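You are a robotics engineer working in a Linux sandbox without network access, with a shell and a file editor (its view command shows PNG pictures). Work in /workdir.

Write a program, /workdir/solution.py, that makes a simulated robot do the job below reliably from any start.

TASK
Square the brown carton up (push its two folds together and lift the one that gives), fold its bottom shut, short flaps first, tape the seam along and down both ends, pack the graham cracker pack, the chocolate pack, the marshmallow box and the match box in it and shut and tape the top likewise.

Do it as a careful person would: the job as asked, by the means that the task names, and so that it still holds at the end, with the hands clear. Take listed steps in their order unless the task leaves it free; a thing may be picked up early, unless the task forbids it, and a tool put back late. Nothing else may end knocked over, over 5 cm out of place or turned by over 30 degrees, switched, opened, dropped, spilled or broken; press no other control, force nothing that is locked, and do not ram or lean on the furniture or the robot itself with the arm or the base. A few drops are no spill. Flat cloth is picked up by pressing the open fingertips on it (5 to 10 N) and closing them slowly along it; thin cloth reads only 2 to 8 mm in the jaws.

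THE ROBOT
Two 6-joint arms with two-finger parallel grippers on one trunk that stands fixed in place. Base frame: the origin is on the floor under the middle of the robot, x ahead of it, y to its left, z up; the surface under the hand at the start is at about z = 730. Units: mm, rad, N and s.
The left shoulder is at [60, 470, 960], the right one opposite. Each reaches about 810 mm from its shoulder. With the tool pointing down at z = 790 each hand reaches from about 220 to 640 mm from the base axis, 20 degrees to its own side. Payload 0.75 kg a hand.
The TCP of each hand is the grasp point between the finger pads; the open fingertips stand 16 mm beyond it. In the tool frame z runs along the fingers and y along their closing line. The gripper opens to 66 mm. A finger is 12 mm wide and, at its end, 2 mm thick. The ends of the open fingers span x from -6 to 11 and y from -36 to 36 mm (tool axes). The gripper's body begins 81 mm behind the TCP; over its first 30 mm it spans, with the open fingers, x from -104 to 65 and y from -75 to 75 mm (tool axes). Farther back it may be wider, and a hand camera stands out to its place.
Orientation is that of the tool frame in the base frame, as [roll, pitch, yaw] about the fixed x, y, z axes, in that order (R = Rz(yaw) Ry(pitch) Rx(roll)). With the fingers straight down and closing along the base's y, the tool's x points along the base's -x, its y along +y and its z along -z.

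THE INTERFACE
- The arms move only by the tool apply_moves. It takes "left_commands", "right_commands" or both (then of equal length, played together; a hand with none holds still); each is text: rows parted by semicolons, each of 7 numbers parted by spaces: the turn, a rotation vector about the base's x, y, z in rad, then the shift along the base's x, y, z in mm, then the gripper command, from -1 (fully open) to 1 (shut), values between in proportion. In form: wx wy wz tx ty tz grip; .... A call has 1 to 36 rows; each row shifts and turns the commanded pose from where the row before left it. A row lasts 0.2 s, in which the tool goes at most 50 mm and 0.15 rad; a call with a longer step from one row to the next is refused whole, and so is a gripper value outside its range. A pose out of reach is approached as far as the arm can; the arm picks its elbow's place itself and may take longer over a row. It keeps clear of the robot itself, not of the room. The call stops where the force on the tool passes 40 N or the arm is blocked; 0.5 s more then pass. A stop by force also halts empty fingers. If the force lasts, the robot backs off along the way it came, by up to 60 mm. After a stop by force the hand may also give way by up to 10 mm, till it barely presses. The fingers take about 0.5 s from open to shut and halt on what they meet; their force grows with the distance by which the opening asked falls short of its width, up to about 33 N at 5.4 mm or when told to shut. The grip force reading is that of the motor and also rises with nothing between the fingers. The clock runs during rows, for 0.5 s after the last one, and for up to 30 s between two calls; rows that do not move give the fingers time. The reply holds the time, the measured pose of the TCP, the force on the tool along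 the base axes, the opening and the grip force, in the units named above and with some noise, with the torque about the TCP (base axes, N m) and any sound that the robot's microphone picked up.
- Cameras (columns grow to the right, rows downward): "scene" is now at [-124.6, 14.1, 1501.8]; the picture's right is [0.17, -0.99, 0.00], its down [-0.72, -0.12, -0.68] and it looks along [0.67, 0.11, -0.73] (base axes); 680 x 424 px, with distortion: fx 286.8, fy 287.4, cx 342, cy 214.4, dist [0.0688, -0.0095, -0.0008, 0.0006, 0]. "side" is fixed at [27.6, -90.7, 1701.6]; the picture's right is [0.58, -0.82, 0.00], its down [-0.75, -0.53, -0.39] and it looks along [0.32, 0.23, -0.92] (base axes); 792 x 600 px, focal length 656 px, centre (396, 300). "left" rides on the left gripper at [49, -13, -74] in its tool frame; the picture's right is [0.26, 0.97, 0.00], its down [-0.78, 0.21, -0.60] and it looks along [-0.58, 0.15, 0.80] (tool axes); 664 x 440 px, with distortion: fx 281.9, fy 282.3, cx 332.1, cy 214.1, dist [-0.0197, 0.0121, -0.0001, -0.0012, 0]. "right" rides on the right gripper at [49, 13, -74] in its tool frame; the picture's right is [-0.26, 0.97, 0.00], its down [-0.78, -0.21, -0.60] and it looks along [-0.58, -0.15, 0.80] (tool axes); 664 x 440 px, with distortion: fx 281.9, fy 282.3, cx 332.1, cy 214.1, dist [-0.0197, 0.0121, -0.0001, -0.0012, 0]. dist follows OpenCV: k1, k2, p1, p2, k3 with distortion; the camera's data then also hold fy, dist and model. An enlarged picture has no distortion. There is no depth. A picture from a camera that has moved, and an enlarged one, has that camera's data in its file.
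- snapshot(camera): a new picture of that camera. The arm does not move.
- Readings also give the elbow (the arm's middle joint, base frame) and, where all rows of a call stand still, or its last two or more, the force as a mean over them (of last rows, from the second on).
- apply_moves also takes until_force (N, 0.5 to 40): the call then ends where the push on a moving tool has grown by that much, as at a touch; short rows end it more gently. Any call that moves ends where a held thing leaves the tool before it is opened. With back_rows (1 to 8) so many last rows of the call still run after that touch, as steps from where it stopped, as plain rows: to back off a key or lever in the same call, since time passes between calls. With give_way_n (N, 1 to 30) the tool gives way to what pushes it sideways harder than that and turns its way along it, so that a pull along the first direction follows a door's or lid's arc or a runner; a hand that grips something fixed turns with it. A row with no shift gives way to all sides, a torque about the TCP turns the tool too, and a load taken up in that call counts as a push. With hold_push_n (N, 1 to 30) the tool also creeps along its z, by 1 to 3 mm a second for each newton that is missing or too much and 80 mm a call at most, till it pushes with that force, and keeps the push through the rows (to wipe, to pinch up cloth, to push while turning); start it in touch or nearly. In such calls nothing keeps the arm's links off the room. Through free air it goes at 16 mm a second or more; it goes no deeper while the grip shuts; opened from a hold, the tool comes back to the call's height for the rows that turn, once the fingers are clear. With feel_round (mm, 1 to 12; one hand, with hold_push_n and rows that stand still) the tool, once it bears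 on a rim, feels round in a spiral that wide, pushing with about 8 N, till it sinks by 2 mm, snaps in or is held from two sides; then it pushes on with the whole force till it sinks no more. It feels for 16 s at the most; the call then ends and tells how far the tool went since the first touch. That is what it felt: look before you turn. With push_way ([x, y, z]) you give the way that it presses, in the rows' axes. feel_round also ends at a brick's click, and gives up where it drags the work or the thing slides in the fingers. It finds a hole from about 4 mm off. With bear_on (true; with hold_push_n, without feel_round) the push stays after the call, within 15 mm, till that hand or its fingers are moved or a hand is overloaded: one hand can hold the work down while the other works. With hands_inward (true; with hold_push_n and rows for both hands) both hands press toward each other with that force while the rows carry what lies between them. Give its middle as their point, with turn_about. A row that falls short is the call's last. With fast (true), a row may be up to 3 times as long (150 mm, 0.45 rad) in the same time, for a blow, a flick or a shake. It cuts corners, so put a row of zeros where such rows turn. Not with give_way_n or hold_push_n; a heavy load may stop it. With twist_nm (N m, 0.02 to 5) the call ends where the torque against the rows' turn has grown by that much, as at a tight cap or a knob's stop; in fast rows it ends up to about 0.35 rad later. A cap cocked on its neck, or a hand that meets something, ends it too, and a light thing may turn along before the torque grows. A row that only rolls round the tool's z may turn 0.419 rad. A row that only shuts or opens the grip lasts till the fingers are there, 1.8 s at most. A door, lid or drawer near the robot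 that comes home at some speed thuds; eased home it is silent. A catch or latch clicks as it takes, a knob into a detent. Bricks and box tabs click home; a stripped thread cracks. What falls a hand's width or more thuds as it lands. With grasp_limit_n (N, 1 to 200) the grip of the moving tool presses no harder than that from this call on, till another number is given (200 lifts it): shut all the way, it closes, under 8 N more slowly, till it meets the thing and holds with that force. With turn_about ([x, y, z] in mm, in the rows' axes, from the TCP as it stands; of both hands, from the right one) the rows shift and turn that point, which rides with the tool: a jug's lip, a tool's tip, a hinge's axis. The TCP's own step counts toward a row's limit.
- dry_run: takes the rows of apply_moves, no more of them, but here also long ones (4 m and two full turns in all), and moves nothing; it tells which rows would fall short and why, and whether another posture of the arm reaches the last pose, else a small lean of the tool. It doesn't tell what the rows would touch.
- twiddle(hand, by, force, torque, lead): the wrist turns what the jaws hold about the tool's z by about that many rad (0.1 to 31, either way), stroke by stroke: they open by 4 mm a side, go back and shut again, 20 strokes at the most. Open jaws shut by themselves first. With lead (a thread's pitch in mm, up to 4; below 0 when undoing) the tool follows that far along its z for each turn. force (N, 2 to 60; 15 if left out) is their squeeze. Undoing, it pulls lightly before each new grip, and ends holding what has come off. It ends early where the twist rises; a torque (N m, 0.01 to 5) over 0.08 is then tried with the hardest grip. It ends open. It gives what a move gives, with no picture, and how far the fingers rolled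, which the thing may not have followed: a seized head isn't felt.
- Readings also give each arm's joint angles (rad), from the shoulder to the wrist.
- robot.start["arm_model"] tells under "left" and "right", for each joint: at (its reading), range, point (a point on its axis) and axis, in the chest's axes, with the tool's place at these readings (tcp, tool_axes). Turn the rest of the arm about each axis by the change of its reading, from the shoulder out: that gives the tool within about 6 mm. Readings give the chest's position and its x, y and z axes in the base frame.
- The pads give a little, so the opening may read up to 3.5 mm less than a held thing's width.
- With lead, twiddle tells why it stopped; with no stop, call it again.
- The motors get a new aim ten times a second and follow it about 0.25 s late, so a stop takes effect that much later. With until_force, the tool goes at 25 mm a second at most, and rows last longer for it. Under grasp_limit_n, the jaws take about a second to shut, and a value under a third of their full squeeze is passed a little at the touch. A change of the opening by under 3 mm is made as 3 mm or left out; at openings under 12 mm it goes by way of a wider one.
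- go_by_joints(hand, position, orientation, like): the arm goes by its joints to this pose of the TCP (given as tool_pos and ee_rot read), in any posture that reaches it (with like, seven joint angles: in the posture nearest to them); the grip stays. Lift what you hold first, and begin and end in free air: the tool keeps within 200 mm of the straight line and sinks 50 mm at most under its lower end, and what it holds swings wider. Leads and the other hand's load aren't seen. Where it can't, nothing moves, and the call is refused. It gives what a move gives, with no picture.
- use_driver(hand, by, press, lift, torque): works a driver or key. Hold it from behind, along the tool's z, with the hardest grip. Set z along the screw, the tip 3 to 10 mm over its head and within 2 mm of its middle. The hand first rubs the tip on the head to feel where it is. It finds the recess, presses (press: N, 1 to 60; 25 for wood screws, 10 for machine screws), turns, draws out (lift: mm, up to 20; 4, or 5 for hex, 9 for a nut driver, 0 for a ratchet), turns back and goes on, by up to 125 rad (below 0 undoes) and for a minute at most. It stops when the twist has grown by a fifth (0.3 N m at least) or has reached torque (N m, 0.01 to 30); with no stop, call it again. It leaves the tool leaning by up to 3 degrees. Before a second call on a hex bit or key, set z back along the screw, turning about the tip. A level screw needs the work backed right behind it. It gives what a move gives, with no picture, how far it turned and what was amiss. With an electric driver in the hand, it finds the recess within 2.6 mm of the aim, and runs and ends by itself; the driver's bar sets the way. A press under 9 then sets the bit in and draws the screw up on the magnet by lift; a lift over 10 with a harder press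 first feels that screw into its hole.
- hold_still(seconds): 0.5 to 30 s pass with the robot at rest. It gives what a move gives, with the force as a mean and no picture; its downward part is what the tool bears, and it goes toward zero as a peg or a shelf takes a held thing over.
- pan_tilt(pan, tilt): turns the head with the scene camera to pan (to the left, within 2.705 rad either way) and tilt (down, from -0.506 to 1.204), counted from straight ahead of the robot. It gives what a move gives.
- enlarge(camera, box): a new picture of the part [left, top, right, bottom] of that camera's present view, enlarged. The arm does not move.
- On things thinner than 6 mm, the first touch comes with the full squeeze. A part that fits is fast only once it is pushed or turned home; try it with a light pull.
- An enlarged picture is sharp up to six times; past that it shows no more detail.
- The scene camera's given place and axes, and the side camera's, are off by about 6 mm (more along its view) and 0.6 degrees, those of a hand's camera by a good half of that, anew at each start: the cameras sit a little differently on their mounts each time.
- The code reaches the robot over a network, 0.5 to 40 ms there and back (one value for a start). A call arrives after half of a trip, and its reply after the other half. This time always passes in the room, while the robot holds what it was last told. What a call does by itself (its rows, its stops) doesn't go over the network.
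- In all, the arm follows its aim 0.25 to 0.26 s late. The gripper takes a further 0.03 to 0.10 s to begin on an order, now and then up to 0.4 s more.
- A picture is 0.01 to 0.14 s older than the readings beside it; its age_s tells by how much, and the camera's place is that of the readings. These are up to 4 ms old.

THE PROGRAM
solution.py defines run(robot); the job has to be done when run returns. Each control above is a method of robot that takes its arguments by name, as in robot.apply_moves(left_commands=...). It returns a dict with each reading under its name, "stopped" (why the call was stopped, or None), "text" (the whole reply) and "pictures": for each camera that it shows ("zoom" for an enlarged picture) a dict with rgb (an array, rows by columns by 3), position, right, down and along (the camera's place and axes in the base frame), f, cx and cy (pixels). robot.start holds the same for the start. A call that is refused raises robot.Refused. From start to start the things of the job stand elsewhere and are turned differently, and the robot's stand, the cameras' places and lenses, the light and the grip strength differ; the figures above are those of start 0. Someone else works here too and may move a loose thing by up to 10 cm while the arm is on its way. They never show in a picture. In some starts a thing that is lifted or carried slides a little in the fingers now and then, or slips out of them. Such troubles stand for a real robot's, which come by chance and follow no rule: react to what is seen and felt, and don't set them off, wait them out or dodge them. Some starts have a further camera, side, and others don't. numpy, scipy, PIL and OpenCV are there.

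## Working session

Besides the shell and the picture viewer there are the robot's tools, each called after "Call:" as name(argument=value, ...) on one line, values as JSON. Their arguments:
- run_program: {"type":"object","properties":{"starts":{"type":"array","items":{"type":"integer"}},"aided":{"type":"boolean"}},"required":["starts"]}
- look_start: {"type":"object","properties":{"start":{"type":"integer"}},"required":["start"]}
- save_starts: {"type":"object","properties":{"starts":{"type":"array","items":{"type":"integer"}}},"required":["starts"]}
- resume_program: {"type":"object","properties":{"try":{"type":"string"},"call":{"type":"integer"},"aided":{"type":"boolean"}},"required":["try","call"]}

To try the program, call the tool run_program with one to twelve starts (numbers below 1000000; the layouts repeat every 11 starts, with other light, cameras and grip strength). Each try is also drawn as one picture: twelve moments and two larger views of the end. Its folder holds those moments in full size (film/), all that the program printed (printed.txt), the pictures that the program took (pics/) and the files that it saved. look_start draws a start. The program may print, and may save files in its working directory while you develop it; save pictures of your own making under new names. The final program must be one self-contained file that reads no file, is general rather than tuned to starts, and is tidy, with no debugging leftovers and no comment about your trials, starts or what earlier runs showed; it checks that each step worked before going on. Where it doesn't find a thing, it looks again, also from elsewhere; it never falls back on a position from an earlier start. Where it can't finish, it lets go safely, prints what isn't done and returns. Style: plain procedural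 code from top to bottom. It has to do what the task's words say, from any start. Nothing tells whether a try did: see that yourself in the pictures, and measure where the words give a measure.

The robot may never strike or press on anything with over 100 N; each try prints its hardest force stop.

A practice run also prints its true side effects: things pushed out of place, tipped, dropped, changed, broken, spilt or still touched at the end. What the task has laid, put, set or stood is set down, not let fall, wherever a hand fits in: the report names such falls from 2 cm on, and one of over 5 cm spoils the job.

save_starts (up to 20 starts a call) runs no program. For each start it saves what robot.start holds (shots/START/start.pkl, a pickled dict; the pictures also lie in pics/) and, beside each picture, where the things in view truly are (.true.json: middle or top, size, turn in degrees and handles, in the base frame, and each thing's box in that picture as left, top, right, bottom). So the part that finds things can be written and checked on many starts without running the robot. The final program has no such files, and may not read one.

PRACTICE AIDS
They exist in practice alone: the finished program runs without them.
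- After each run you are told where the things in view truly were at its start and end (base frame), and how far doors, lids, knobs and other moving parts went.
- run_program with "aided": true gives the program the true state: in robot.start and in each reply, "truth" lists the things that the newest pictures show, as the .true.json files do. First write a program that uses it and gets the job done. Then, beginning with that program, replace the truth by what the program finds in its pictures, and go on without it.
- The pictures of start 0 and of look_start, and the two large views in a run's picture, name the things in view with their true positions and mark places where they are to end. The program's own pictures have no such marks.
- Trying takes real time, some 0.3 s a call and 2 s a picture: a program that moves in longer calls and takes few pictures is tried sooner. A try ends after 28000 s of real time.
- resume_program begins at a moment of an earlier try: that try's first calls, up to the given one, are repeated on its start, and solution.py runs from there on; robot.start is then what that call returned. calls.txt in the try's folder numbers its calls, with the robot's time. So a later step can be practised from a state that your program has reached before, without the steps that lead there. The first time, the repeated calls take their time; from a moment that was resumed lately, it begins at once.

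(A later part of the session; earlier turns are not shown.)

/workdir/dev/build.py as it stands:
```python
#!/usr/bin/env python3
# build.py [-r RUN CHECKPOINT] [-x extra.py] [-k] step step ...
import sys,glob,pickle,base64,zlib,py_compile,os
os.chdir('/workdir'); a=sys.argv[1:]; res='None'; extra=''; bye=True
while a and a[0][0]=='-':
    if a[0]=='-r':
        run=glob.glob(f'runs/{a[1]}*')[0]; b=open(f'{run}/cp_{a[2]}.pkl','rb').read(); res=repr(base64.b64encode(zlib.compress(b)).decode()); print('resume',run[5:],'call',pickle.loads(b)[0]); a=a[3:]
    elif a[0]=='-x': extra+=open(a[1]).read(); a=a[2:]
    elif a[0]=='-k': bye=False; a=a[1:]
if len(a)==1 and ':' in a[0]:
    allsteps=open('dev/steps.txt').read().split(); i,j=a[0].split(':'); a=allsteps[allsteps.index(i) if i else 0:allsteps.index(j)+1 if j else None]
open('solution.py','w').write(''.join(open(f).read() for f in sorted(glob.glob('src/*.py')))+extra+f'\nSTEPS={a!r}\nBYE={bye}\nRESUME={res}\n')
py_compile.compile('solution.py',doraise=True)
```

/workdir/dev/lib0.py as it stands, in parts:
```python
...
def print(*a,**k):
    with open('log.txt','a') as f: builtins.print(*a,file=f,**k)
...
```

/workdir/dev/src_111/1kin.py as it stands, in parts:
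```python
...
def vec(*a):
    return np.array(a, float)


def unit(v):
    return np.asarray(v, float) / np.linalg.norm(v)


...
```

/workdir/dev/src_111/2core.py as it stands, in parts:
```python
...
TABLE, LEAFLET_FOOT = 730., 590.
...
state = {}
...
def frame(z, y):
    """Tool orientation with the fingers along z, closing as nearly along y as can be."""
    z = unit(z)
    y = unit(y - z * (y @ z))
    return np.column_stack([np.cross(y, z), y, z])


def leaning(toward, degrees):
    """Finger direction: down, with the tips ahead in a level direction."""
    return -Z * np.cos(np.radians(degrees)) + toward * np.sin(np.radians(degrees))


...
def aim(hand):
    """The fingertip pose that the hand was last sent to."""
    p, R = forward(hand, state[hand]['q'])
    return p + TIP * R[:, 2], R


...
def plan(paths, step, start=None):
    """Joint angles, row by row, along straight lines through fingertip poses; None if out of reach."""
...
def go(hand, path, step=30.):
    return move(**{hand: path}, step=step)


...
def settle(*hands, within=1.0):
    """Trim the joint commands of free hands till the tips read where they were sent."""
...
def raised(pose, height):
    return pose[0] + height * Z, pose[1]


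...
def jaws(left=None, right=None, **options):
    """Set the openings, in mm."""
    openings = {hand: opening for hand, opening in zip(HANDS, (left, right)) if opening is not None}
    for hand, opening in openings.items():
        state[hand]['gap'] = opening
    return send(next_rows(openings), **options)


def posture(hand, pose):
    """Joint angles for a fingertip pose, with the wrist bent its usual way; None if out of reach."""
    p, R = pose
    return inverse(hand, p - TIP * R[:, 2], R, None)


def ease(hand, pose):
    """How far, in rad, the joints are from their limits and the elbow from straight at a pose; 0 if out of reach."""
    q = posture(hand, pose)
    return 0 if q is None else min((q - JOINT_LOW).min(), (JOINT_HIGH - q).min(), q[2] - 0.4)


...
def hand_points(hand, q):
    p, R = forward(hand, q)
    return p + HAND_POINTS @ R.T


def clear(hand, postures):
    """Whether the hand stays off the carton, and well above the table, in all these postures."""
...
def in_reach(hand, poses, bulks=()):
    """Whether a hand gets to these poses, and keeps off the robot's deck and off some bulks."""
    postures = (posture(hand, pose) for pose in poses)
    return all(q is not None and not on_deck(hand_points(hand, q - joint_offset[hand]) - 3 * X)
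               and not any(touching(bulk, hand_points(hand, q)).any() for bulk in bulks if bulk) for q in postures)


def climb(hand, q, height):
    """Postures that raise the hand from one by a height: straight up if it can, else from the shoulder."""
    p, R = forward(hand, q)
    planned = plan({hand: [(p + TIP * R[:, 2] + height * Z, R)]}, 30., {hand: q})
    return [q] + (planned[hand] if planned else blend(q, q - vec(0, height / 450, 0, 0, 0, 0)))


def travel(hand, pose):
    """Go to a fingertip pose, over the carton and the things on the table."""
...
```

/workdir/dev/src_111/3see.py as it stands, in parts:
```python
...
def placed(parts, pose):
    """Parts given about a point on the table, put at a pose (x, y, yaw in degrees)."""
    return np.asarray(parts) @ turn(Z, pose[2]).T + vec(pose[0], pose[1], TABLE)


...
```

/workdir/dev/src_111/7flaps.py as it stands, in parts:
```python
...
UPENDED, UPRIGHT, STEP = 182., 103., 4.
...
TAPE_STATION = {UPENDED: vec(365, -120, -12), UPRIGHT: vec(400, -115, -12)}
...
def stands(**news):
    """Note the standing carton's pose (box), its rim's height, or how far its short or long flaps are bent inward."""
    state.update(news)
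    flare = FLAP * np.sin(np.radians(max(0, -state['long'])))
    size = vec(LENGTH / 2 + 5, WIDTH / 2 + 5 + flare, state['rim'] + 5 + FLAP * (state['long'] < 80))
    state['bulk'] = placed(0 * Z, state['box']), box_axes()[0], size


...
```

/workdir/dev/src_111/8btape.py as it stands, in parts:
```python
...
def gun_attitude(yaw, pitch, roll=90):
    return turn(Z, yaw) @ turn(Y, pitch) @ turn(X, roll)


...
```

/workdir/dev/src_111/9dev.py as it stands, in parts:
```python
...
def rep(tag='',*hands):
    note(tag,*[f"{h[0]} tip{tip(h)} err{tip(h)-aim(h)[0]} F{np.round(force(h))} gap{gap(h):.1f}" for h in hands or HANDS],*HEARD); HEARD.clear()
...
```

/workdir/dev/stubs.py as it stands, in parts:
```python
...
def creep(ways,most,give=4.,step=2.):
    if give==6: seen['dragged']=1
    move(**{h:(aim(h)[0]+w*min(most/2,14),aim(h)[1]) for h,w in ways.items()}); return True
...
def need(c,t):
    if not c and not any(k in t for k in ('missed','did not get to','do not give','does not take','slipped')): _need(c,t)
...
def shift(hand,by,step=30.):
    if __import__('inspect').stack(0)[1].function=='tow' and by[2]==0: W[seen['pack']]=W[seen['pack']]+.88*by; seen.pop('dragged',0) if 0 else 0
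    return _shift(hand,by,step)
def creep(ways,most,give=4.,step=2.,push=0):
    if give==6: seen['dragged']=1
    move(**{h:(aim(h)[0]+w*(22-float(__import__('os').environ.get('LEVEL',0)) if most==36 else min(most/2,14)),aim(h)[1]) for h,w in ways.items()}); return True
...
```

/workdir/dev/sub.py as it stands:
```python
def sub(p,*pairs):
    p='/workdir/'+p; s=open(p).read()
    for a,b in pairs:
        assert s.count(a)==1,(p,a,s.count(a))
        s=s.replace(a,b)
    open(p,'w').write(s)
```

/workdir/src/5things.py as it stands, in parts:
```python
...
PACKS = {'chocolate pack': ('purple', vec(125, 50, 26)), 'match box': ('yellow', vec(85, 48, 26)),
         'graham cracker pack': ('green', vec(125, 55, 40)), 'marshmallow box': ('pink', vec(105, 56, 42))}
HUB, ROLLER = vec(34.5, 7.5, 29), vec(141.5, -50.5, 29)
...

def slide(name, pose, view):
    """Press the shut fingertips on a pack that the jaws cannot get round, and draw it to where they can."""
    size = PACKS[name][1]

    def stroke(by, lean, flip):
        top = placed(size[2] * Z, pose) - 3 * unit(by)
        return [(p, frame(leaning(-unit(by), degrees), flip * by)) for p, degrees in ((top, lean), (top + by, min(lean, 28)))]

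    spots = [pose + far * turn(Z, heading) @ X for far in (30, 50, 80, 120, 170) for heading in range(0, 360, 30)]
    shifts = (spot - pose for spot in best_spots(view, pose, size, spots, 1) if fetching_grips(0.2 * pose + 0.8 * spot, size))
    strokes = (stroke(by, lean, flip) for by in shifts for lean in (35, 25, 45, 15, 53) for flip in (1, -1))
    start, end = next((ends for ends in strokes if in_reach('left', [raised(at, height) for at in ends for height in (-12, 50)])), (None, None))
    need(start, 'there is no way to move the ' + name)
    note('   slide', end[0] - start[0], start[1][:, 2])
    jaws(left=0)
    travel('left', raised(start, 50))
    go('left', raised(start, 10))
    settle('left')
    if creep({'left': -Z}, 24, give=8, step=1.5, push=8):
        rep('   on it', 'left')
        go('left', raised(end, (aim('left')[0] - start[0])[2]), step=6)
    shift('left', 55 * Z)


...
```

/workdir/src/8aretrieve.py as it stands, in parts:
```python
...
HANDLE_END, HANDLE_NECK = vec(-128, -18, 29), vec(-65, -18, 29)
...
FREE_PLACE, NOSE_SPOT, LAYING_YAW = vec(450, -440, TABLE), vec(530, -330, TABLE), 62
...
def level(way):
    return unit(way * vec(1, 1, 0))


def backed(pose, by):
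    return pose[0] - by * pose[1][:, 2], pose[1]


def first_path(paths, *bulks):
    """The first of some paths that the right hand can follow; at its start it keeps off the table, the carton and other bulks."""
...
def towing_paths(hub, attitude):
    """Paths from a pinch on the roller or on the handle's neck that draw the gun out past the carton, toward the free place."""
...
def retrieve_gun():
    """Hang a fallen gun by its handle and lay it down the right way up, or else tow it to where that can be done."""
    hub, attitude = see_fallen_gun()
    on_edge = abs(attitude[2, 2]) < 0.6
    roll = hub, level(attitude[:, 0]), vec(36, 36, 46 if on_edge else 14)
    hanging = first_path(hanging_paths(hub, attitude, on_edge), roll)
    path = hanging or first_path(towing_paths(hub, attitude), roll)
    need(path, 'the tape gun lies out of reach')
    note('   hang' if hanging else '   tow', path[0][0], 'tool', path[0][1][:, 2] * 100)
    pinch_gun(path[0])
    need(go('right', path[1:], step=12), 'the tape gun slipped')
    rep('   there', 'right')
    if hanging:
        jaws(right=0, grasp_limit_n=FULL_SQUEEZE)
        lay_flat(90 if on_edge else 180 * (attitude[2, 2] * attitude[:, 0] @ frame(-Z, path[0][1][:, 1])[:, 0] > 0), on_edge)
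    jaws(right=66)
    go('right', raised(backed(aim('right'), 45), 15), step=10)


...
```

```bash
cd /workdir; cat /tmp/k6.py /tmp/k8.py; cat src/3see.py | sed -n 1,243p
```

```text
exec(open('/workdir/dev/off.py').read())
import re,time
def note(*a): pass
seen=set(); n=0
for f in sorted(glob.glob('runs/109_*/log.txt')+glob.glob('runs/110_*/log.txt')+glob.glob('runs/111_*/log.txt')):
    for m in re.finditer(r'   fit \[.*?\] \[(.*?)\].*call (\d+)',open(f).read()):
        b=np.array(m[1].split(),float); key=tuple(np.round(b[:2]/50))+(round(b[3]%360/30),round(b[5]/90))
        if key in seen: continue
        seen.add(key); att=gun_attitude(*b[3:]); e=abs(att[2,2])<.6; out=[]
        for rimh in (UPENDED,UPRIGHT):
            stands(box=TAPE_STATION[rimh],rim=rimh,short=90,long=90); hub=b[:3].copy(); o=''
            for _ in range(3):
                roll=(hub,level(att[:,0]),vec(36,36,46 if e else 14))
                if first_path(hanging_paths(hub,att,e),roll): o+='H'; break
                r=first_path(towing_paths(hub,att),roll)
                if not r: o+='NONE'; break
                o+='N' if (r[0][0]-hub)@att[:,0]<0 else 'R'; hub=hub+(r[-1][0]-r[0][0])*vec(1,1,0)
            out.append(o)
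        n+=1
        if any(not o.endswith('H') or len(o)>2 or 'N' in o for o in out): print(f[5:16],np.round(b[:2]),round(b[3]%360),round(b[4]),round(b[5]),' | '.join(out),hub)
print(n)
exec(open('/workdir/dev/off.py').read())
from collections import Counter
for b,rimh in (((620,-254,759,137,0,0),UPRIGHT),((600,-317,756,342,-2,182),UPRIGHT),((538,-119,760,243,0,0),UPRIGHT),((618,-147,757,217,0,0),UPRIGHT)):
    stands(box=TAPE_STATION[rimh],rim=rimh,short=90,long=90); hub=vec(*b[:3]); att=gun_attitude(*b[3:]); roll=(hub,level(att[:,0]),vec(45,45,26)); C=Counter()
    for path in towing_paths(hub,att):
        above = raised(backed(path[0], 45), 55); k='N' if (path[0][0]-hub)@att[:,0]<0 else 'R'
        C[k,'ease' if ease('right',path[0])<=.1 else 'above' if not in_reach('right',[above]) else 'carton' if not in_reach('right',[above,path[0]],[state['bulk']]) else 'roll' if not in_reach('right',[above,path[0]],[roll]) else 'table' if hand_points('right', posture('right', path[0]))[:, 2].min() <= TABLE + 4 else 'clear' if not clear('right', climb('right', posture('right', above), 70)[-1:]) else 'plan' if not plan({'right': path}, 15, {'right': posture('right', above)}) else 'ok']+=1
    print(b,dict(C))


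# ---------------------------------------------------------------- seeing

# hue from, hue to (degrees, counted on past 360), saturation from, saturation to, least brightness
COLOURS = {'card': (18, 48, 0.25, 0.64, 0.18), 'table': (60, 150, 0.09, 0.31, 0.11), 'paper': (0, 360, 0, 0.2, 0.5),
           'green': (70, 135, 0.35, 1, 0.12), 'purple': (250, 322, 0.25, 1, 0.12), 'pink': (322, 368, 0.18, 0.56, 0.25),
           'yellow': (35, 58, 0.62, 1, 0.2), 'red': (350, 374, 0.58, 1, 0.15), 'roll': (15, 36, 0.68, 1, 0.15),
           'dull table': (60, 170, 0.07, 0.31, 0.11), 'shade': (40, 62, 0.09, 0.5, 0.11), 'inside': (12, 140, 0.3, 1, 0.02),
           'lit': (0, 360, 0, 1, 0)}
# Limits of brightness, against the table's.
LIGHT = {'dull table': (0, 1.33), 'shade': (0, 0.8), 'lit': (0.8, np.inf)}
TABLE_TINT = np.float32([0.894, 1, 0.793])
CORNERS = np.array([[x, y, z] for x in (-0.5, 0.5) for y in (-0.5, 0.5) for z in (-0.5, 0.5)])
MOUNT_SPREAD = {'left': vec(2.5, 2.5, 5, 0.005, 0.005, 0.005), 'right': vec(2.5, 2.5, 5, 0.005, 0.005, 0.005),
                'scene': vec(4, 4, 8, 0.008, 0.008, 0.008)}
OFFSET_SPREAD = np.radians([0.7, 0.5, 0.5, 2.5, 2, 2.5])
PLAN = np.stack(np.meshgrid(np.arange(150, 860, 2.), np.arange(-720, 560, 2.), [TABLE]), axis=-1)[:, :, 0]

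LENGTH, WIDTH, HEIGHT, FLAP, BOARD = 230., 160., 100., 80., 3.5

mount_error = {camera: np.zeros(6) for camera in MOUNT_SPREAD}
balance = {}


def as_view(camera, picture):
    """A picture with its colours balanced on the table, and with what is needed to place its camera."""
    view = dict(picture, camera=camera, place=np.array(picture['position']),
                axes=np.column_stack([picture['right'], picture['down'], picture['along']]))
    rgb = cv2.GaussianBlur(picture['rgb'].astype(np.float32) / 255, (0, 0), 0.8)
    hue, saturation, brightness = cv2.split(cv2.cvtColor(rgb, cv2.COLOR_RGB2HSV))
    table = rgb[(hue > 56) & (hue < 175) & (saturation > 0.08) & (saturation < 0.36) & (brightness > 0.15)]
    if len(table) > 0.05 * hue.size:
        balance[camera] = TABLE_TINT / np.median(table / table[:, 1:2], axis=0), np.median(table[:, 1])
    gain, view['level'] = balance.get(camera, (1, 0.4))
    view['hsv'] = cv2.cvtColor(rgb * gain, cv2.COLOR_RGB2HSV)
    if camera in HANDS:
        p, R = read_pose(camera)
        view.update(joints=read_joints(camera), place=R.T @ (view['place'] - p), axes=R.T @ view['axes'])
    return view


def eye(view):
    """The calibrated place and axes of the camera that took a view."""
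    camera = view['camera']
    error = mount_error[camera]
    place, axes = view['place'] + view['axes'] @ error[:3], view['axes'] @ rotation(error[3:])
    if camera in HANDS:
        p, R = forward(camera, view['joints'] + joint_offset[camera])
        return p + R @ place, R @ axes
    return place, axes


def project(view, points):
    place, axes = eye(view)
    local = (points - place) @ axes
    return local[..., :2] / np.maximum(local[..., 2:], 15) * view['f'] + vec(view['cx'], view['cy'])


def hand_view(hand):
    reply = state['robot'].enlarge(camera=hand, box=state['full'][hand])
    return as_view(hand, reply['pictures']['zoom'])


def scene_view(point, width):
    """An enlarged picture from the head, about `width` mm across at a point."""
    whole = state['scene']
    rows, columns = whole['rgb'].shape[:2]
    half = min(width * whole['f'] / np.linalg.norm(point - whole['place']), columns) / 2 * vec(1, rows / columns)
    middle = np.clip(project(whole, point), half, vec(columns, rows) - half)
    reply = state['robot'].enlarge(camera='scene', box=[int(v) for v in np.r_[middle - half, middle + half]])
    return as_view('scene', reply['pictures']['zoom'])


def sample(view, kind, points):
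    """A picture's colours, as 'rgb' or 'hsv', at points."""
    pixels = np.clip(project(view, points), 0, np.array(view[kind].shape[1::-1]) - 1).astype(int)
    return view[kind][pixels[..., 1], pixels[..., 0]]


def mask(view, *colours):
    hue, saturation, brightness = cv2.split(view['hsv'])
    found = np.zeros(hue.shape, bool)
    for colour in colours:
        first, last, pale, strong, dark = COLOURS[colour]
        dim, bright = vec(*LIGHT.get(colour, (0, np.inf))) * view['level']
        found |= (((hue - first) % 360 <= last - first) & (saturation >= pale) & (saturation <= strong)
                  & (brightness >= max(dark, dim)) & (brightness <= bright))
    return found.astype(np.uint8)


def tidied(cells, least, fill=1):
    """A mask without its specks and gaps."""
    cells = cv2.morphologyEx(cells, cv2.MORPH_OPEN, np.ones((least, least), np.uint8))
    return cv2.morphologyEx(cells, cv2.MORPH_CLOSE, np.ones((fill, fill), np.uint8))


def stretches(view, colours, area):
    """The patches of these colours that are larger than an area, in pixels."""
    _, labels, stats, _ = cv2.connectedComponentsWithStats(tidied(mask(view, *colours), 5))
    return ((labels > 0) & (stats[:, cv2.CC_STAT_AREA] > area)[labels]).astype(np.uint8)


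def grown(cells, by):
    return cv2.dilate(cells, np.ones((1 + 2 * int(by),) * 2, np.uint8))


def border(outside, within, most):
    """Pixels where the outside of a thing ends, each with its outward direction."""
    rows, columns = np.nonzero(within & outside & grown(1 - outside, 1))
    keep = slice(None, None, 1 + len(rows) // most)
    rows, columns = rows[keep], columns[keep]
    soft = cv2.GaussianBlur(outside.astype(np.float32), (0, 0), 2)
    outward = np.column_stack([cv2.Sobel(soft, -1, *order)[rows, columns] for order in ((1, 0), (0, 1))])
    outward /= np.linalg.norm(outward, axis=1, keepdims=True) + 1e-9
    return np.column_stack([columns, rows]) + 0.5 - 0.8 * outward, outward


def rim(view, colours, beyond=('table',), most=250, area=0, within=1):
    """The border of the colours beyond a thing, where it lies near the thing's own."""
    outside = stretches(view, beyond, area)
    return border(outside, within & grown(tidied(mask(view, *colours) & ~outside, 3), 4), most)


def off_outline(view, parts, pixels):
    """How far pixels lie outside the outline of convex parts, and which way that outline faces there."""
    distance, facing = np.full(len(pixels), np.inf), np.zeros((len(pixels), 2))
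    for flat in project(view, np.asarray(parts)):
        corners = flat[cv2.convexHull(flat.astype(np.float32), returnPoints=False)[:, 0]]
        sides = np.roll(corners, -1, axis=0) - corners
        normals = sides[:, ::-1] * vec(1, -1) / (np.linalg.norm(sides, axis=1, keepdims=True) + 1e-9)
        beyond = pixels @ normals.T - (corners * normals).sum(axis=1)
        nearer = beyond.max(axis=1) < distance
        distance[nearer], facing[nearer] = beyond.max(axis=1)[nearer], normals[beyond.argmax(axis=1)[nearer]]
    return distance, facing


def fit_outlines(rims, shapes, guess, spread, gates=(40, 15, 5, 2.5)):
    """Fit numbers to rims (view, shape's name, pixels, outward); shapes(numbers) gives the parts under each name.

    Returns the numbers, their uncertainty and how many pixels agree."""
    guess, spread = np.asarray(guess, float), np.asarray(spread, float)
    scaled = np.zeros(len(guess))
    for gate in gates:
        parts, kept = shapes(guess + spread * scaled), []
        for view, name, pixels, outward in rims:
            distance, facing = off_outline(view, parts[name], pixels)
            kept.append((view, name, pixels[(np.abs(distance) < gate) & ((facing * outward).sum(axis=1) > 0.7)]))

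        def misses(numbers):
            parts = shapes(guess + spread * numbers)
            distance = np.concatenate([off_outline(view, parts[name], pixels)[0] for view, name, pixels in kept])
            return np.r_[np.sign(distance) * np.sqrt(np.log1p((5 * distance / gate) ** 2)) * gate / 15, numbers]

        solved = least_squares(misses, scaled, diff_step=None, max_nfev=12, ftol=1e-3, method='trf')
        scaled = solved.x
    doubt = spread * np.sqrt(np.diag(np.linalg.inv(solved.jac.T @ solved.jac)))
    shapes(guess + spread * scaled)
    return guess + spread * scaled, doubt, sum(len(pixels) for _, _, pixels in kept)


def placed(parts, pose):
    """Parts given about a point on the table, put at a pose (x, y, yaw in degrees)."""
    return np.asarray(parts) @ turn(Z, pose[2]).T + vec(pose[0], pose[1], TABLE)


def slab(start, end, half):
    """A board that runs from one (x, z) to another, with its inner face there, `half` to either side in y."""
    along = unit(np.subtract(end, start))
    return [[x - along[1] * t, y, z + along[0] * t] for x, z in (start, end) for y in (-half, half) for t in (0, BOARD)]


def lying(angle):
    """The tube on its side, about its left fold, with the short walls at an angle to the table."""
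    left, low, rise = vec(0, BOARD), vec(LENGTH, BOARD), WIDTH * vec(np.cos(np.radians(angle)), np.sin(np.radians(angle)))
    return [slab(low, left, 132.5), slab(left, left + rise, 128.5), slab(left + rise, low + rise, 132.5), slab(low + rise, low, 128.5)]


def block(size, middle=None):
    return CORNERS * size + (size[2] / 2 * Z if middle is None else middle)


def silhouette(view, parts):
    inside = np.zeros(view['rgb'].shape[:2], np.uint8)
    for flat in project(view, np.asarray(parts)):
        cv2.fillConvexPoly(inside, cv2.convexHull(np.clip(flat, -5000, 5000).astype(np.int32)), 1)
    return inside


def share(view, parts, *colours):
    """How much of the parts' picture has one of these colours."""
    inside = silhouette(view, parts)
    return (cv2.medianBlur(mask(view, *colours), 9) & inside).sum() / max(inside.sum(), 1)


def mask_at(view, cells, grid):
    """A picture's mask at a grid of points; 0 where they are out of view."""
    pixels = (project(view, grid) - 0.5).astype(np.float32)
    return cv2.remap(cells, pixels[..., 0], pixels[..., 1], cv2.INTER_NEAREST)


def plan_view(view, colour, height):
    """In which cells of the plan a colour is seen, if it lies at a height above the table."""
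    return mask_at(view, mask(view, colour), PLAN + height * Z)


def spanned(cells):
    """The convex hull of a mask's larger patches."""
    cells = tidied(cells, 11)
    return cv2.fillConvexPoly(cells, cv2.convexHull(cv2.findNonZero(cells)), 1) if cells.any() else cells


def table_top(view, height=0):
    """The cells of the plan that have the table behind them."""
    return spanned(plan_view(view, 'table', height))


def blobs(view, colour, height, fill=9, least=3):
    """Patches of a colour on the table, the largest first, as (middle, long and short side, yaw of the long side)."""
    cells = tidied(tidied(plan_view(view, colour, height) & table_top(view, height), 3, fill), least)
    found = []
    for contour in sorted(cv2.findContours(cells, cv2.RETR_EXTERNAL, cv2.CHAIN_APPROX_SIMPLE)[0], key=cv2.contourArea)[::-1]:
        middle, sides, yaw = cv2.minAreaRect(contour)
        found.append((PLAN[0, 0, :2] + 2 * vec(*middle), 2 * max(sides), 2 * min(sides), yaw + 90 * (sides[1] > sides[0])))
    return found


def calibrate(views, flat):
    """Find the joints' offsets and the cameras' mounts from views of the flat carton; returns how many pixels agree."""
    def shapes(numbers):
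        for k, hand in enumerate(HANDS):
            joint_offset[hand] = numbers[3 + 6 * k:9 + 6 * k]
        for k, camera in enumerate(MOUNT_SPREAD):
            mount_error[camera] = numbers[15 + 6 * k:21 + 6 * k]
        return {'flat': placed(lying(2), numbers)}

    rims = []
    for view in views:
        pixels, outward = rim(view, ('card',), most=5000)
        near = np.nonzero(np.abs(off_outline(view, placed(lying(2), flat), pixels)[0]) < 70)[0]
        rims.append((view, 'flat', pixels[near[::1 + len(near) // 140]], outward[near[::1 + len(near) // 140]]))
    spread = np.r_[15, 15, 2, OFFSET_SPREAD, OFFSET_SPREAD, np.concatenate(list(MOUNT_SPREAD.values()))]
    return fit_outlines(rims, shapes, np.r_[flat, np.zeros(30)], spread, gates=(60, 30, 15, 8, 4, 2.5))[2]
```

```bash
cd /workdir; cat > /tmp/k8.py <<'E'
exec(open('/workdir/dev/off.py').read())
from collections import Counter
def note(*a): pass
for b,rimh in (((652,-238,759,105,0,0),UPENDED),((659,-244,757,277,0,180),UPENDED),((642,-228,759,115,0,0),UPENDED),((713,-260,759,109,0,0),UPENDED),((620,-254,759,137,0,0),UPRIGHT),((538,-119,760,243,0,0),UPRIGHT),((618,-147,757,217,0,0),UPRIGHT)):
    stands(box=TAPE_STATION[rimh],rim=rimh,short=90,long=90); hub=vec(*b[:3]); att=gun_attitude(*b[3:]); roll=(hub,level(att[:,0]),vec(36,36,14)); C=Counter()
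    for path in towing_paths(hub,att):
        above = raised(backed(path[0], 45), 55); k='N' if (path[0][0]-hub)@att[:,0]<0 else 'R'
        C[k,'ease' if ease('right',path[0])<=.1 else 'above' if not in_reach('right',[above]) else 'carton' if not in_reach('right',[above,path[0]],[state['bulk']]) else 'roll' if not in_reach('right',[above,path[0]],[roll]) else 'table' if hand_points('right', posture('right', path[0]))[:, 2].min() <= TABLE + 4 else 'clear' if not clear('right', climb('right', posture('right', above), 70)[-1:]) else 'plan' if not plan({'right': path}, 15, {'right': posture('right', above)}) else 'ok']+=1
    print(b,dict(C),[np.round(hub+att@(p-HUB)) for p in (ROLLER,HANDLE_NECK,HANDLE_END)])
E
python3 -W ignore /tmp/k8.py; cat src/1kin.py | sed -n 1,110p
```

```text
(652, -238, 759, 105, 0, 0) {('R', 'ease'): 216, ('N', 'ease'): 58, ('N', 'roll'): 3, ('N', 'table'): 7} [array([ 680., -120.,  759.]), array([ 702., -328.,  759.]), array([ 719., -388.,  759.])]
(659, -244, 757, 277, 0, 180) {('R', 'ease'): 212, ('R', 'clear'): 2, ('R', 'roll'): 4, ('N', 'ease'): 68} [array([ 730., -343.,  757.]), array([ 672., -142.,  757.]), array([665., -80., 757.])]
(642, -228, 759, 115, 0, 0) {('R', 'ease'): 214, ('R', 'roll'): 2, ('N', 'ease'): 62, ('N', 'roll'): 3, ('N', 'table'): 3} [array([ 649., -107.,  759.]), array([ 707., -307.,  759.]), array([ 734., -364.,  759.])]
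(713, -260, 759, 109, 0, 0) {('R', 'ease'): 216, ('N', 'ease'): 68} [array([ 733., -140.,  759.]), array([ 770., -346.,  759.]), array([ 790., -405.,  759.])]
(620, -254, 759, 137, 0, 0) {('R', 'ease'): 176, ('R', 'carton'): 40, ('N', 'ease'): 58, ('N', 'roll'): 9, ('N', 'table'): 1} [array([ 581., -139.,  759.]), array([ 710., -303.,  759.]), array([ 756., -346.,  759.])]
(538, -119, 760, 243, 0, 0) {('R', 'ease'): 43, ('R', 'carton'): 173, ('N', 'carton'): 9, ('N', 'ease'): 59} [array([ 438., -188.,  760.]), array([560., -19., 760.]), array([589.,  37., 760.])]
(618, -147, 757, 217, 0, 0) {('R', 'ease'): 77, ('R', 'carton'): 139, ('N', 'ease'): 68} [array([ 498., -165.,  757.]), array([682., -67., 757.]), array([732., -29., 757.])]
"""Erect a flat carton, tape its bottom, pack four things in it, and shut and tape its top.

Lengths are in mm. A hand's pose is the place of its fingertips' end and the tool's orientation matrix;
a thing's pose on the table is (x, y, yaw in degrees).
"""
import cv2
import numpy as np
from scipy.optimize import least_squares
from scipy.spatial.transform import Rotation


# ---------------------------------------------------------------- the arms' geometry

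HANDS = ('left', 'right')
X, Y, Z = np.eye(3)
SHOULDER = {'left': np.array([60., 470., 960.]), 'right': np.array([60., -470., 960.])}
JOINT_SIGN = {'left': np.array([-1, 1, 1, -1, 1, -1]), 'right': np.ones(6)}
JOINT_LOW = np.array([-3.03, -1.79, 0.06, -3.03, -1.81, -3.03])
JOINT_HIGH = np.array([3.03, 1.20, 3.08, 3.03, 2.17, 3.03])
UPPER_ARM, ELBOW_LEAN, FOREARM, WRIST = 305.85, 0.196, 300., 199.7
TIP = 16.
DECK_FRONT, DECK_TOP = 190., 836.
HAND_HULL = np.array([[0, 34, 16], [0, -34, 16], [0, 75, -90], [0, -75, -90], [-104, 0, -100], [65, 0, -85],
                      [0, 35, -200], [0, -35, -200], [35, 0, -200], [-35, 0, -200]], float)
HAND_POINTS = np.array([a + (b - a) * t for a in HAND_HULL for b in HAND_HULL for t in np.arange(0, 0.55, 0.1)])
TOOL_IN_WRIST = np.array([[0., 0., 1.], [0., 1., 0.], [-1., 0., 0.]])

joint_offset = {hand: np.zeros(6) for hand in HANDS}


def vec(*a):
    return np.array(a, float)


def unit(v):
    return np.asarray(v, float) / np.linalg.norm(v)


def about(axis, angle):
    """Rotation by an angle in rad about a unit axis."""
    x, y, z = axis
    k = np.array([[0, -z, y], [z, 0, -x], [-y, x, 0]])
    return np.eye(3) + np.sin(angle) * k + (1 - np.cos(angle)) * k @ k


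def turn(axis, degrees):
    return about(axis, np.radians(degrees))


def rotvec(R):
    return Rotation.from_matrix(R).as_rotvec()


def rotation(v):
    return cv2.Rodrigues(np.asarray(v, float))[0]


def wrap(a):
    return (a + np.pi) % (2 * np.pi) - np.pi


def forward(hand, q):
    upper = about(Z, q[0]) @ about(Y, q[1] + ELBOW_LEAN)
    fore = about(Z, q[0]) @ about(Y, q[1] + q[2] - np.pi / 2)
    R = fore @ about(X, q[3]) @ about(Y, q[4]) @ about(X, q[5]) @ TOOL_IN_WRIST
    return SHOULDER[hand] + UPPER_ARM * upper[:, 2] + FOREARM * fore[:, 0] + WRIST * R[:, 2], R


def on_deck(points):
    return np.any((points[:, 0] < DECK_FRONT) & (points[:, 2] < DECK_TOP))


def inverse(hand, p, R, like):
    """Joint angles for a pose, in the posture nearest to `like`; None where there are none."""
    w = p - WRIST * R[:, 2] - SHOULDER[hand]
    d = np.linalg.norm(w)
    if not 120 < d < UPPER_ARM + FOREARM - 3 or on_deck(p + HAND_HULL @ R.T):
        return None
    heading = np.arctan2(w[1], w[0])
    lean = np.arctan2(np.hypot(w[0], w[1]), w[2])
    at_shoulder = np.arccos((UPPER_ARM ** 2 + d * d - FOREARM ** 2) / (2 * UPPER_ARM * d))
    at_elbow = np.arccos((UPPER_ARM ** 2 + FOREARM ** 2 - d * d) / (2 * UPPER_ARM * FOREARM))
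    q1 = lean - at_shoulder - ELBOW_LEAN
    q2 = np.pi - at_elbow + ELBOW_LEAN
    M = (about(Z, heading) @ about(Y, q1 + q2 - np.pi / 2)).T @ R @ TOOL_IN_WRIST.T
    q4 = np.arccos(np.clip(M[0, 0], -1, 1))
    q3, q5 = np.arctan2(M[1, 0], -M[2, 0]), np.arctan2(M[0, 1], M[0, 2])
    q = vec(heading, q1, q2, q3, q4, q5)
    if like is not None:
        wrists = [like[3:] + wrap(wrist - like[3:]) for wrist in (q[3:], vec(q3 + np.pi, -q4, q5 + np.pi))]
        q[3:] = min(wrists, key=lambda wrist: np.abs(wrist - like[3:]).sum())
    motors = q - joint_offset[hand]
    return q if np.all(motors > JOINT_LOW) and np.all(motors < JOINT_HIGH) else None


def follow(hand, tips, R, q):
    """The next posture on a path; where the wrist is nearly straight, the tool may lean a little off."""
    wanted = R
    for _ in range(4):
        reached = inverse(hand, tips - TIP * R[:, 2], R, q)
        if reached is None or abs(reached[3] - q[3]) < 0.3:
            break
        roll = q[3] + np.clip(reached[3] - q[3], -0.2, 0.2)
        fore = about(Z, reached[0]) @ about(Y, reached[1] + reached[2] - np.pi / 2) @ about(X, roll)
        bend = np.arctan2(-fore[:, 2] @ wanted[:, 2], fore[:, 0] @ wanted[:, 2])
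        rest = (fore @ about(Y, bend)).T @ wanted @ TOOL_IN_WRIST.T
        R = fore @ about(Y, bend) @ about(X, np.arctan2(rest[2, 1], rest[1, 1])) @ TOOL_IN_WRIST
    if reached is None or np.abs(reached - q).max() > 0.5 or R[:, 2] @ wanted[:, 2] < 0.99:
        return None
    return reached
```

```bash
cd /workdir; rm -rf dev/src_112; cp -r src dev/src_112; python3 - <<'E'
import sys; sys.path.insert(0,'dev')
from sub import sub
sub('src/5things.py',('''def slide(name, pose, view):
    """Press the shut fingertips on a pack that the jaws cannot get round, and draw it to where they can."""
    size = PACKS[name][1]

    def stroke(by, lean, flip):
        top = placed(size[2] * Z, pose) - 3 * unit(by)
        return [(p, frame(leaning(-unit(by), degrees), flip * by)) for p, degrees in ((top, lean), (top + by, min(lean, 28)))]

    spots =''','''def strokes(top, shifts):
    """First and last poses of shut fingers that press on a thing's top and draw it along."""
    for by, lean, flip in ((by, lean, flip) for by in shifts for lean in (35, 25, 45, 15, 53) for flip in (1, -1)):
        start = top - 3 * unit(by)
        yield [(p, frame(leaning(-unit(by), degrees), flip * by)) for p, degrees in ((start, lean), (start + by, min(lean, 28)))]


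def draw_along(hand, start, end):
    note('   slide', end[0] - start[0], start[1][:, 2] * 100)
    jaws(**{hand: 0})
    travel(hand, raised(start, 50))
    go(hand, raised(start, 10))
    settle(hand)
    if creep({hand: -Z}, 30, give=8, step=1.5, push=8):
        rep('   on it', hand)
        go(hand, raised(end, (aim(hand)[0] - start[0])[2]), step=6)
    shift(hand, 55 * Z)


def slide(name, pose, view):
    """Draw a pack that the jaws cannot get round to where they can."""
    size = PACKS[name][1]
    spots ='''),
('''    strokes = (stroke(by, lean, flip) for by in shifts for lean in (35, 25, 45, 15, 53) for flip in (1, -1))
    start, end = next((ends for ends in strokes if in_reach('left', [raised(at, height) for at in ends for height in (-12, 50)])), (None, None))
    need(start, 'there is no way to move the ' + name)
    note('   slide', end[0] - start[0], start[1][:, 2])
    jaws(left=0)
    travel('left', raised(start, 50))
    go('left', raised(start, 10))
    settle('left')
    if creep({'left': -Z}, 24, give=8, step=1.5, push=8):
        rep('   on it', 'left')
        go('left', raised(end, (aim('left')[0] - start[0])[2]), step=6)
    shift('left', 55 * Z)
''','''    stroke = next((ends for ends in strokes(placed(size[2] * Z, pose), shifts)
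                   if in_reach('left', [raised(at, height) for at in ends for height in (-12, 50)])), None)
    need(stroke, 'there is no way to move the ' + name)
    draw_along('left', *stroke)
'''))
sub('src/8aretrieve.py',('''    need(path, 'the tape gun lies out of reach')
    note(''','''    if not path:
        stroke = first_path(strokes(hub * vec(1, 1, 0) + (TABLE + 56) * Z, [140 * level(FREE_PLACE + x * X - hub) for x in (40, 110)]))
        need(stroke and not on_edge, 'the tape gun lies out of reach')
        return draw_along('right', *stroke)
    note('''),
("or else tow it to where that can be done.","or else draw it to where that can be done."))
E
cat > /tmp/k9.py <<'E'
exec(open('/workdir/dev/off.py').read())
def note(*a): pass
for b,rimh in (((652,-238,759,105,0,0),UPENDED),((659,-244,757,277,0,180),UPENDED),((642,-228,759,115,0,0),UPENDED),((713,-260,759,109,0,0),UPENDED),((620,-254,759,137,0,0),UPRIGHT),((538,-119,760,243,0,0),UPRIGHT),((618,-147,757,217,0,0),UPRIGHT),((618,-147,757,217,0,0),UPENDED),((740,-400,757,217,0,0),UPENDED)):
    stands(box=TAPE_STATION[rimh],rim=rimh,short=90,long=90); hub=vec(*b[:3])
    s=first_path(strokes(hub * vec(1, 1, 0) + (TABLE + 56) * Z, [140 * level(FREE_PLACE + x * X - hub) for x in (40, 110)]))
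    print(b,rimh,s and (s[1][0],s[0][1][:,2]*100,ease('right',s[0]),in_reach('right',[raised(s[0],50),raised(s[0],-18)])))
E
python3 -W ignore /tmp/k9.py
```

```text
(652, -238, 759, 105, 0, 0) 182.0 (array([ 566.3, -344.9,  786. ]), array([ 35.9,  44.7, -81.9]), np.float64(0.315140958196948), True)
(659, -244, 757, 277, 0, 180) 182.0 (array([ 569.5, -347.8,  786. ]), array([ 37.5,  43.4, -81.9]), np.float64(0.3055117087737025), True)
(642, -228, 759, 115, 0, 0) 182.0 (array([ 562.2, -339.3,  786. ]), array([ 33.4,  46.6, -81.9]), np.float64(0.32559800875584255), True)
(713, -260, 759, 109, 0, 0) 182.0 (array([ 606.4, -346. ,  786. ]), array([ 44.6,  36. , -81.9]), np.float64(0.14747362088785199), True)
(620, -254, 759, 137, 0, 0) 103.0 (array([ 541.5, -366.3,  786. ]), array([ 32.9,  47. , -81.9]), np.float64(0.22191417054798723), True)
(538, -119, 760, 243, 0, 0) 103.0 None
(618, -147, 757, 217, 0, 0) 103.0 (array([ 563.2, -272.5,  786. ]), array([ 23. ,  52.6, -81.9]), np.float64(0.24992312462432942), True)
(618, -147, 757, 217, 0, 0) 182.0 (array([ 563.2, -272.5,  786. ]), array([ 23. ,  52.6, -81.9]), np.float64(0.24992312462432942), True)
(740, -400, 757, 217, 0, 0) 182.0 (array([ 604.7, -421.6,  786. ]), array([ 56.6,   9.1, -81.9]), np.float64(0.2040337865805022), True)
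```

```bash
cd /workdir; sed -n 358,368p runs/112_start1/calls.txt; sed -n 438,446p runs/112_start2/calls.txt; python3 dev/build.py -r 112_start1 fold_flaps "take_over('right')" "withdraw('right')" "note(bring_gun(GUN_AT_HAND))" "find_box()"
```

```text
358 592.5 s apply_moves
359 597.3 s apply_moves
360 597.3 s enlarge
361 602.1 s apply_moves
362 607.0 s apply_moves
363 607.0 s enlarge
364 607.1 s enlarge
365 608.2 s apply_moves
366 608.3 s enlarge
367 608.4 s enlarge
368 610.8 s apply_moves
438 691.2 s apply_moves
439 696.0 s apply_moves
440 696.0 s enlarge
441 700.9 s apply_moves
442 705.7 s apply_moves
443 705.7 s enlarge
444 705.8 s enlarge
445 708.5 s apply_moves
446 708.5 s enlarge
resume 112_start1 call 271
```

Call:
resume_program(try="112_start1", call=362, aided=true)

```text
start 1: the program ran to its end; ended at 711 s after 63 calls; force stops 0; side effects: campfire box back bottom is still touched; campfire box front bottom is still touched; picture: runs/118_start1/film.png
truly, at the start (base frame, mm): brown carton middle [377.0, 23.0, 732.0], turned -57.0 degrees; graham cracker pack middle [358.0, 307.0, 750.0], turned 100.0 degrees; brown carton inside top [339.0, -1.0, 813.0], turned -57.0 degrees; chocolate pack middle [549.0, 248.0, 743.0], turned -86.0 degrees; marshmallow box middle [448.0, 300.0, 751.0], turned -83.0 degrees; match box middle [658.0, 205.0, 743.0], turned 140.0 degrees; brown carton left bottom flap middle [284.0, 5.0, 738.0], turned to 0.0 degrees (shut 90.0, open 0.0); brown carton front bottom flap middle [300.0, -26.0, 732.0], turned to 0.0 degrees (shut 90.0, open 0.0); brown carton left wall middle [358.0, 53.0, 738.0], turned to 2.0 degrees (shut 90.0, open 0.0); brown carton back bottom flap middle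 [387.0, -161.0, 741.0], turned to 0.0 degrees (shut 90.0, open 0.0); brown carton back wall middle [463.0, -111.0, 741.0], turned to 178.0 degrees (shut 90.0, open 0.0); brown carton left top flap middle [431.0, 100.0, 738.0], turned to 0.0 degrees (shut 90.0, open 0.0); brown carton front top flap middle [453.0, 73.0, 732.0], turned to 0.0 degrees (shut 90.0, open 0.0); brown carton back top flap middle [540.0, -62.0, 741.0], turned to 0.0 degrees (shut 90.0, open 0.0); red tape gun middle [410.0, -370.0, 759.0], turned 13.0 degrees
truly, at the end (base frame, mm): brown carton middle [377.0, -50.0, 861.0], turned 170.0 degrees; graham cracker pack middle [358.0, 307.0, 750.0], turned 100.0 degrees; brown carton inside top [362.0, -130.0, 906.0], turned 170.0 degrees; chocolate pack middle [549.0, 248.0, 743.0], turned -86.0 degrees; marshmallow box middle [448.0, 300.0, 751.0], turned -83.0 degrees; match box middle [599.0, 374.0, 743.0], turned -179.0 degrees; brown carton right bottom flap middle [287.0, -117.0, 908.0], turned to 90.0 degrees (shut 90.0, open 0.0); brown carton front bottom flap middle [370.0, -90.0, 912.0], turned to 90.3 degrees (shut 90.0, open 0.0); brown carton back bottom flap middle [354.0, -171.0, 912.0], turned to 90.3 degrees (shut 90.0, open 0.0); brown carton right wall middle [247.0, -109.0, 861.0], turned to 89.5 degrees (shut 90.0, open 0.0); brown carton back wall middle [346.0, -211.0, 861.0], turned to 90.5 degrees (shut 90.0, open 0.0); brown carton left bottom flap middle [437.0, -144.0, 908.0], turned to 90.0 degrees (shut 90.0, open 0.0); brown carton right top flap middle [247.0, -109.0, 774.0], turned to -0.0 degrees (shut 90.0, open 0.0); brown carton front top flap middle [378.0, -46.0, 770.0], turned to -4.7 degrees (shut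 90.0, open 0.0); brown carton left wall middle [477.0, -151.0, 861.0], turned to 89.5 degrees (shut 90.0, open 0.0); brown carton back top flap middle [347.0, -207.0, 770.0], turned to 5.5 degrees (shut 90.0, open 0.0)
truly, parts that move: brown carton left bottom flap turns from 90 (shut) to 0 (open) degrees: 0 at the start, 0 to 143.5 on the way, 90 at the end; brown carton front bottom flap turns from 90 (shut) to 0 (open) degrees: 0 at the start, 0 to 90.3 on the way, 90.3 at the end; brown carton left wall turns from 90 (shut) to 0 (open) degrees: 2 at the start, 2 to 135 on the way, 89.5 at the end; brown carton back bottom flap turns from 90 (shut) to 0 (open) degrees: 0 at the start, -14 to 90.3 on the way, 90.3 at the end; brown carton back wall turns from 90 (shut) to 0 (open) degrees: 178 at the start, 45 to 178 on the way, 90.5 at the end; brown carton left top flap turns from 90 (shut) to 0 (open) degrees: 0 at the start, 0 to 1.4 on the way, 1.4 at the end; brown carton front top flap turns from 90 (shut) to 0 (open) degrees: 0 at the start, -5.9 to 3.2 on the way, -4.7 at the end; brown carton back top flap turns from 90 (shut) to 0 (open) degrees: 0 at the start, -2 to 6.5 on the way, 5.5 at the end
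Going after the tape gun, as the tape gun lies where it cannot be slid.
```

```bash
cd /workdir; cat $(ls -d runs/*_start1 | tail -1)/log.txt | cut -c1-200
```

```text
== take_over('right') call 271 t 607.0
== withdraw('right') call 272 t 607.8
== note(bring_gun(GUN_AT_HAND)) call 273 t 608.5
   locate scene red [ 669.9 -273.5  107.3] [0.9 0.9 0.6] 219 [81.  0.  0.]
   TROUBLE Trouble('the tape gun lies where it cannot be slid') need:126 < shove_gun:893 < <lambda>:1534
   fit [8.4 7.5 7.7 7.4 7.8 7.5] [ 644.9 -242.3  760.9  111.6   -4.6    0.2] ([672.0, -274.0, 759.0], 105.0, 0, [713.0, -360.0, 759.0]) call 281
   fit [7.9 6.2 6.6 6.6 5.  6.6] [ 652.5 -240.1  756.9  104.9    1.6    1.3] ([672.0, -274.0, 759.0], 105.0, 0, [713.0, -360.0, 759.0]) call 287
   tow [ 706.9 -327.   750.3] tool [ 41.8  26.6 -86.8]
   pinch r tip[ 706.7 -325.3  748.6] err[-0.3  1.8 -1.7] F[-4. -2.  3.] gap33.4
   T  C[377, -50, 861] yaw170 tilt90 rbf=90 fbf=90 bbf=90 lbf=90 ftf=-5 lw=90 btf=6
   there r tip[ 448.6 -385.6  758. ] err[10.4 -8.5  7.8] F[ 6. -8.  1.] gap36.1
   locate scene red [ 443.5 -328.8   74.9] [0.3 0.5 0.3] 392 [93.  1.  0.]
   locate right red [ 438.8 -326.6   72.8] [0.3 0.5 0.2] 317 [80.  0.  0.]
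   locate right red [ 439.3 -326.3   72.9] [0.4 0.6 0.2] 235 [86.  0.  0.]
   took r tip[ 439.1 -388.5  742.3] err[ 0.2  0.4 -0.7] F[-3. -0.  4.] gap21.7
   gun [ 439.3 -326.3   72.9] ([444.0, -330.0, 759.0], 73.0, 0)
   locate scene red [ 512.3 -422.8  -38.6] [0.5 0.4 0.2] 368 [89.  0.  0.]
[ 512.3 -422.8  -38.6]
== find_box() call 332 t 707.1
   box scene [ 360.4 -131.7  -10.6] [1.  0.5 0.3] [113, 63] 471 1 true [ 362. -130.] -10 bbf=90 btf=6 fbf=90 ftf=-5 lbf=90 lw=90 rbf=90 rw=90
== end call 333 t 707.1
```

```bash
cd /workdir; cat > dev/x_notow.py <<'E'
def towing_paths(*a): return []
E
python3 dev/build.py -r 112_start1 fold_flaps -x dev/x_notow.py "take_over('right')" "withdraw('right')" "note(bring_gun(GUN_AT_HAND))" "find_box()"
```

```text
resume 112_start1 call 271
```

Call:
resume_program(try="112_start1", call=362, aided=true)

```text
start 1: the program ran to its end; ended at 873 s after 163 calls; force stops 0; side effects: campfire box back bottom is still touched; campfire box front bottom is still touched; picture: runs/119_start1/film.png
truly, at the start (base frame, mm): brown carton middle [377.0, 23.0, 732.0], turned -57.0 degrees; graham cracker pack middle [358.0, 307.0, 750.0], turned 100.0 degrees; brown carton inside top [339.0, -1.0, 813.0], turned -57.0 degrees; chocolate pack middle [549.0, 248.0, 743.0], turned -86.0 degrees; marshmallow box middle [448.0, 300.0, 751.0], turned -83.0 degrees; match box middle [658.0, 205.0, 743.0], turned 140.0 degrees; brown carton left bottom flap middle [284.0, 5.0, 738.0], turned to 0.0 degrees (shut 90.0, open 0.0); brown carton front bottom flap middle [300.0, -26.0, 732.0], turned to 0.0 degrees (shut 90.0, open 0.0); brown carton left wall middle [358.0, 53.0, 738.0], turned to 2.0 degrees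 (shut 90.0, open 0.0); brown carton back bottom flap middle [387.0, -161.0, 741.0], turned to 0.0 degrees (shut 90.0, open 0.0); brown carton back wall middle [463.0, -111.0, 741.0], turned to 178.0 degrees (shut 90.0, open 0.0); brown carton left top flap middle [431.0, 100.0, 738.0], turned to 0.0 degrees (shut 90.0, open 0.0); brown carton front top flap middle [453.0, 73.0, 732.0], turned to 0.0 degrees (shut 90.0, open 0.0); brown carton back top flap middle [540.0, -62.0, 741.0], turned to 0.0 degrees (shut 90.0, open 0.0); red tape gun middle [410.0, -370.0, 759.0], turned 13.0 degrees
truly, at the end (base frame, mm): brown carton middle [377.0, -50.0, 861.0], turned 170.0 degrees; graham cracker pack middle [358.0, 307.0, 750.0], turned 100.0 degrees; brown carton inside top [363.0, -130.0, 906.0], turned 170.0 degrees; chocolate pack middle [549.0, 248.0, 743.0], turned -86.0 degrees; marshmallow box middle [448.0, 300.0, 751.0], turned -83.0 degrees; match box middle [599.0, 374.0, 743.0], turned -179.0 degrees; brown carton right bottom flap middle [287.0, -116.0, 908.0], turned to 90.0 degrees (shut 90.0, open 0.0); brown carton front bottom flap middle [370.0, -90.0, 912.0], turned to 90.3 degrees (shut 90.0, open 0.0); brown carton back bottom flap middle [354.0, -170.0, 912.0], turned to 90.3 degrees (shut 90.0, open 0.0); brown carton right wall middle [247.0, -109.0, 861.0], turned to 89.5 degrees (shut 90.0, open 0.0); brown carton back wall middle [347.0, -210.0, 861.0], turned to 90.5 degrees (shut 90.0, open 0.0); brown carton left bottom flap middle [437.0, -143.0, 908.0], turned to 90.0 degrees (shut 90.0, open 0.0); brown carton right top flap middle [247.0, -109.0, 774.0], turned to -0.0 degrees (shut 90.0, open 0.0); brown carton front top flap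 middle [378.0, -47.0, 770.0], turned to -4.2 degrees (shut 90.0, open 0.0); brown carton left wall middle [477.0, -151.0, 861.0], turned to 89.5 degrees (shut 90.0, open 0.0); brown carton back top flap middle [347.0, -207.0, 770.0], turned to 5.0 degrees (shut 90.0, open 0.0)
truly, parts that move: brown carton left bottom flap turns from 90 (shut) to 0 (open) degrees: 0 at the start, 0 to 90 on the way, 90 at the end; brown carton front bottom flap turns from 90 (shut) to 0 (open) degrees: 0 at the start, 0 to 90.3 on the way, 90.3 at the end; brown carton left wall turns from 90 (shut) to 0 (open) degrees: 2 at the start, 2 to 89.6 on the way, 89.5 at the end; brown carton back bottom flap turns from 90 (shut) to 0 (open) degrees: 0 at the start, 0 to 90.3 on the way, 90.3 at the end; brown carton back wall turns from 90 (shut) to 0 (open) degrees: 178 at the start, 90.4 to 178 on the way, 90.5 at the end; brown carton left top flap turns from 90 (shut) to 0 (open) degrees: 0 at the start, 0 to 0 on the way, 0 at the end; brown carton front top flap turns from 90 (shut) to 0 (open) degrees: 0 at the start, -5.2 to 0 on the way, -4.2 at the end; brown carton back top flap turns from 90 (shut) to 0 (open) degrees: 0 at the start, 0 to 5.8 on the way, 5 at the end
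Going after the tape gun, as the tape gun lies where it cannot be slid.
Going after the tape gun, as a pose is out of reach.
Going after the tape gun, as a pose is out of reach.
```

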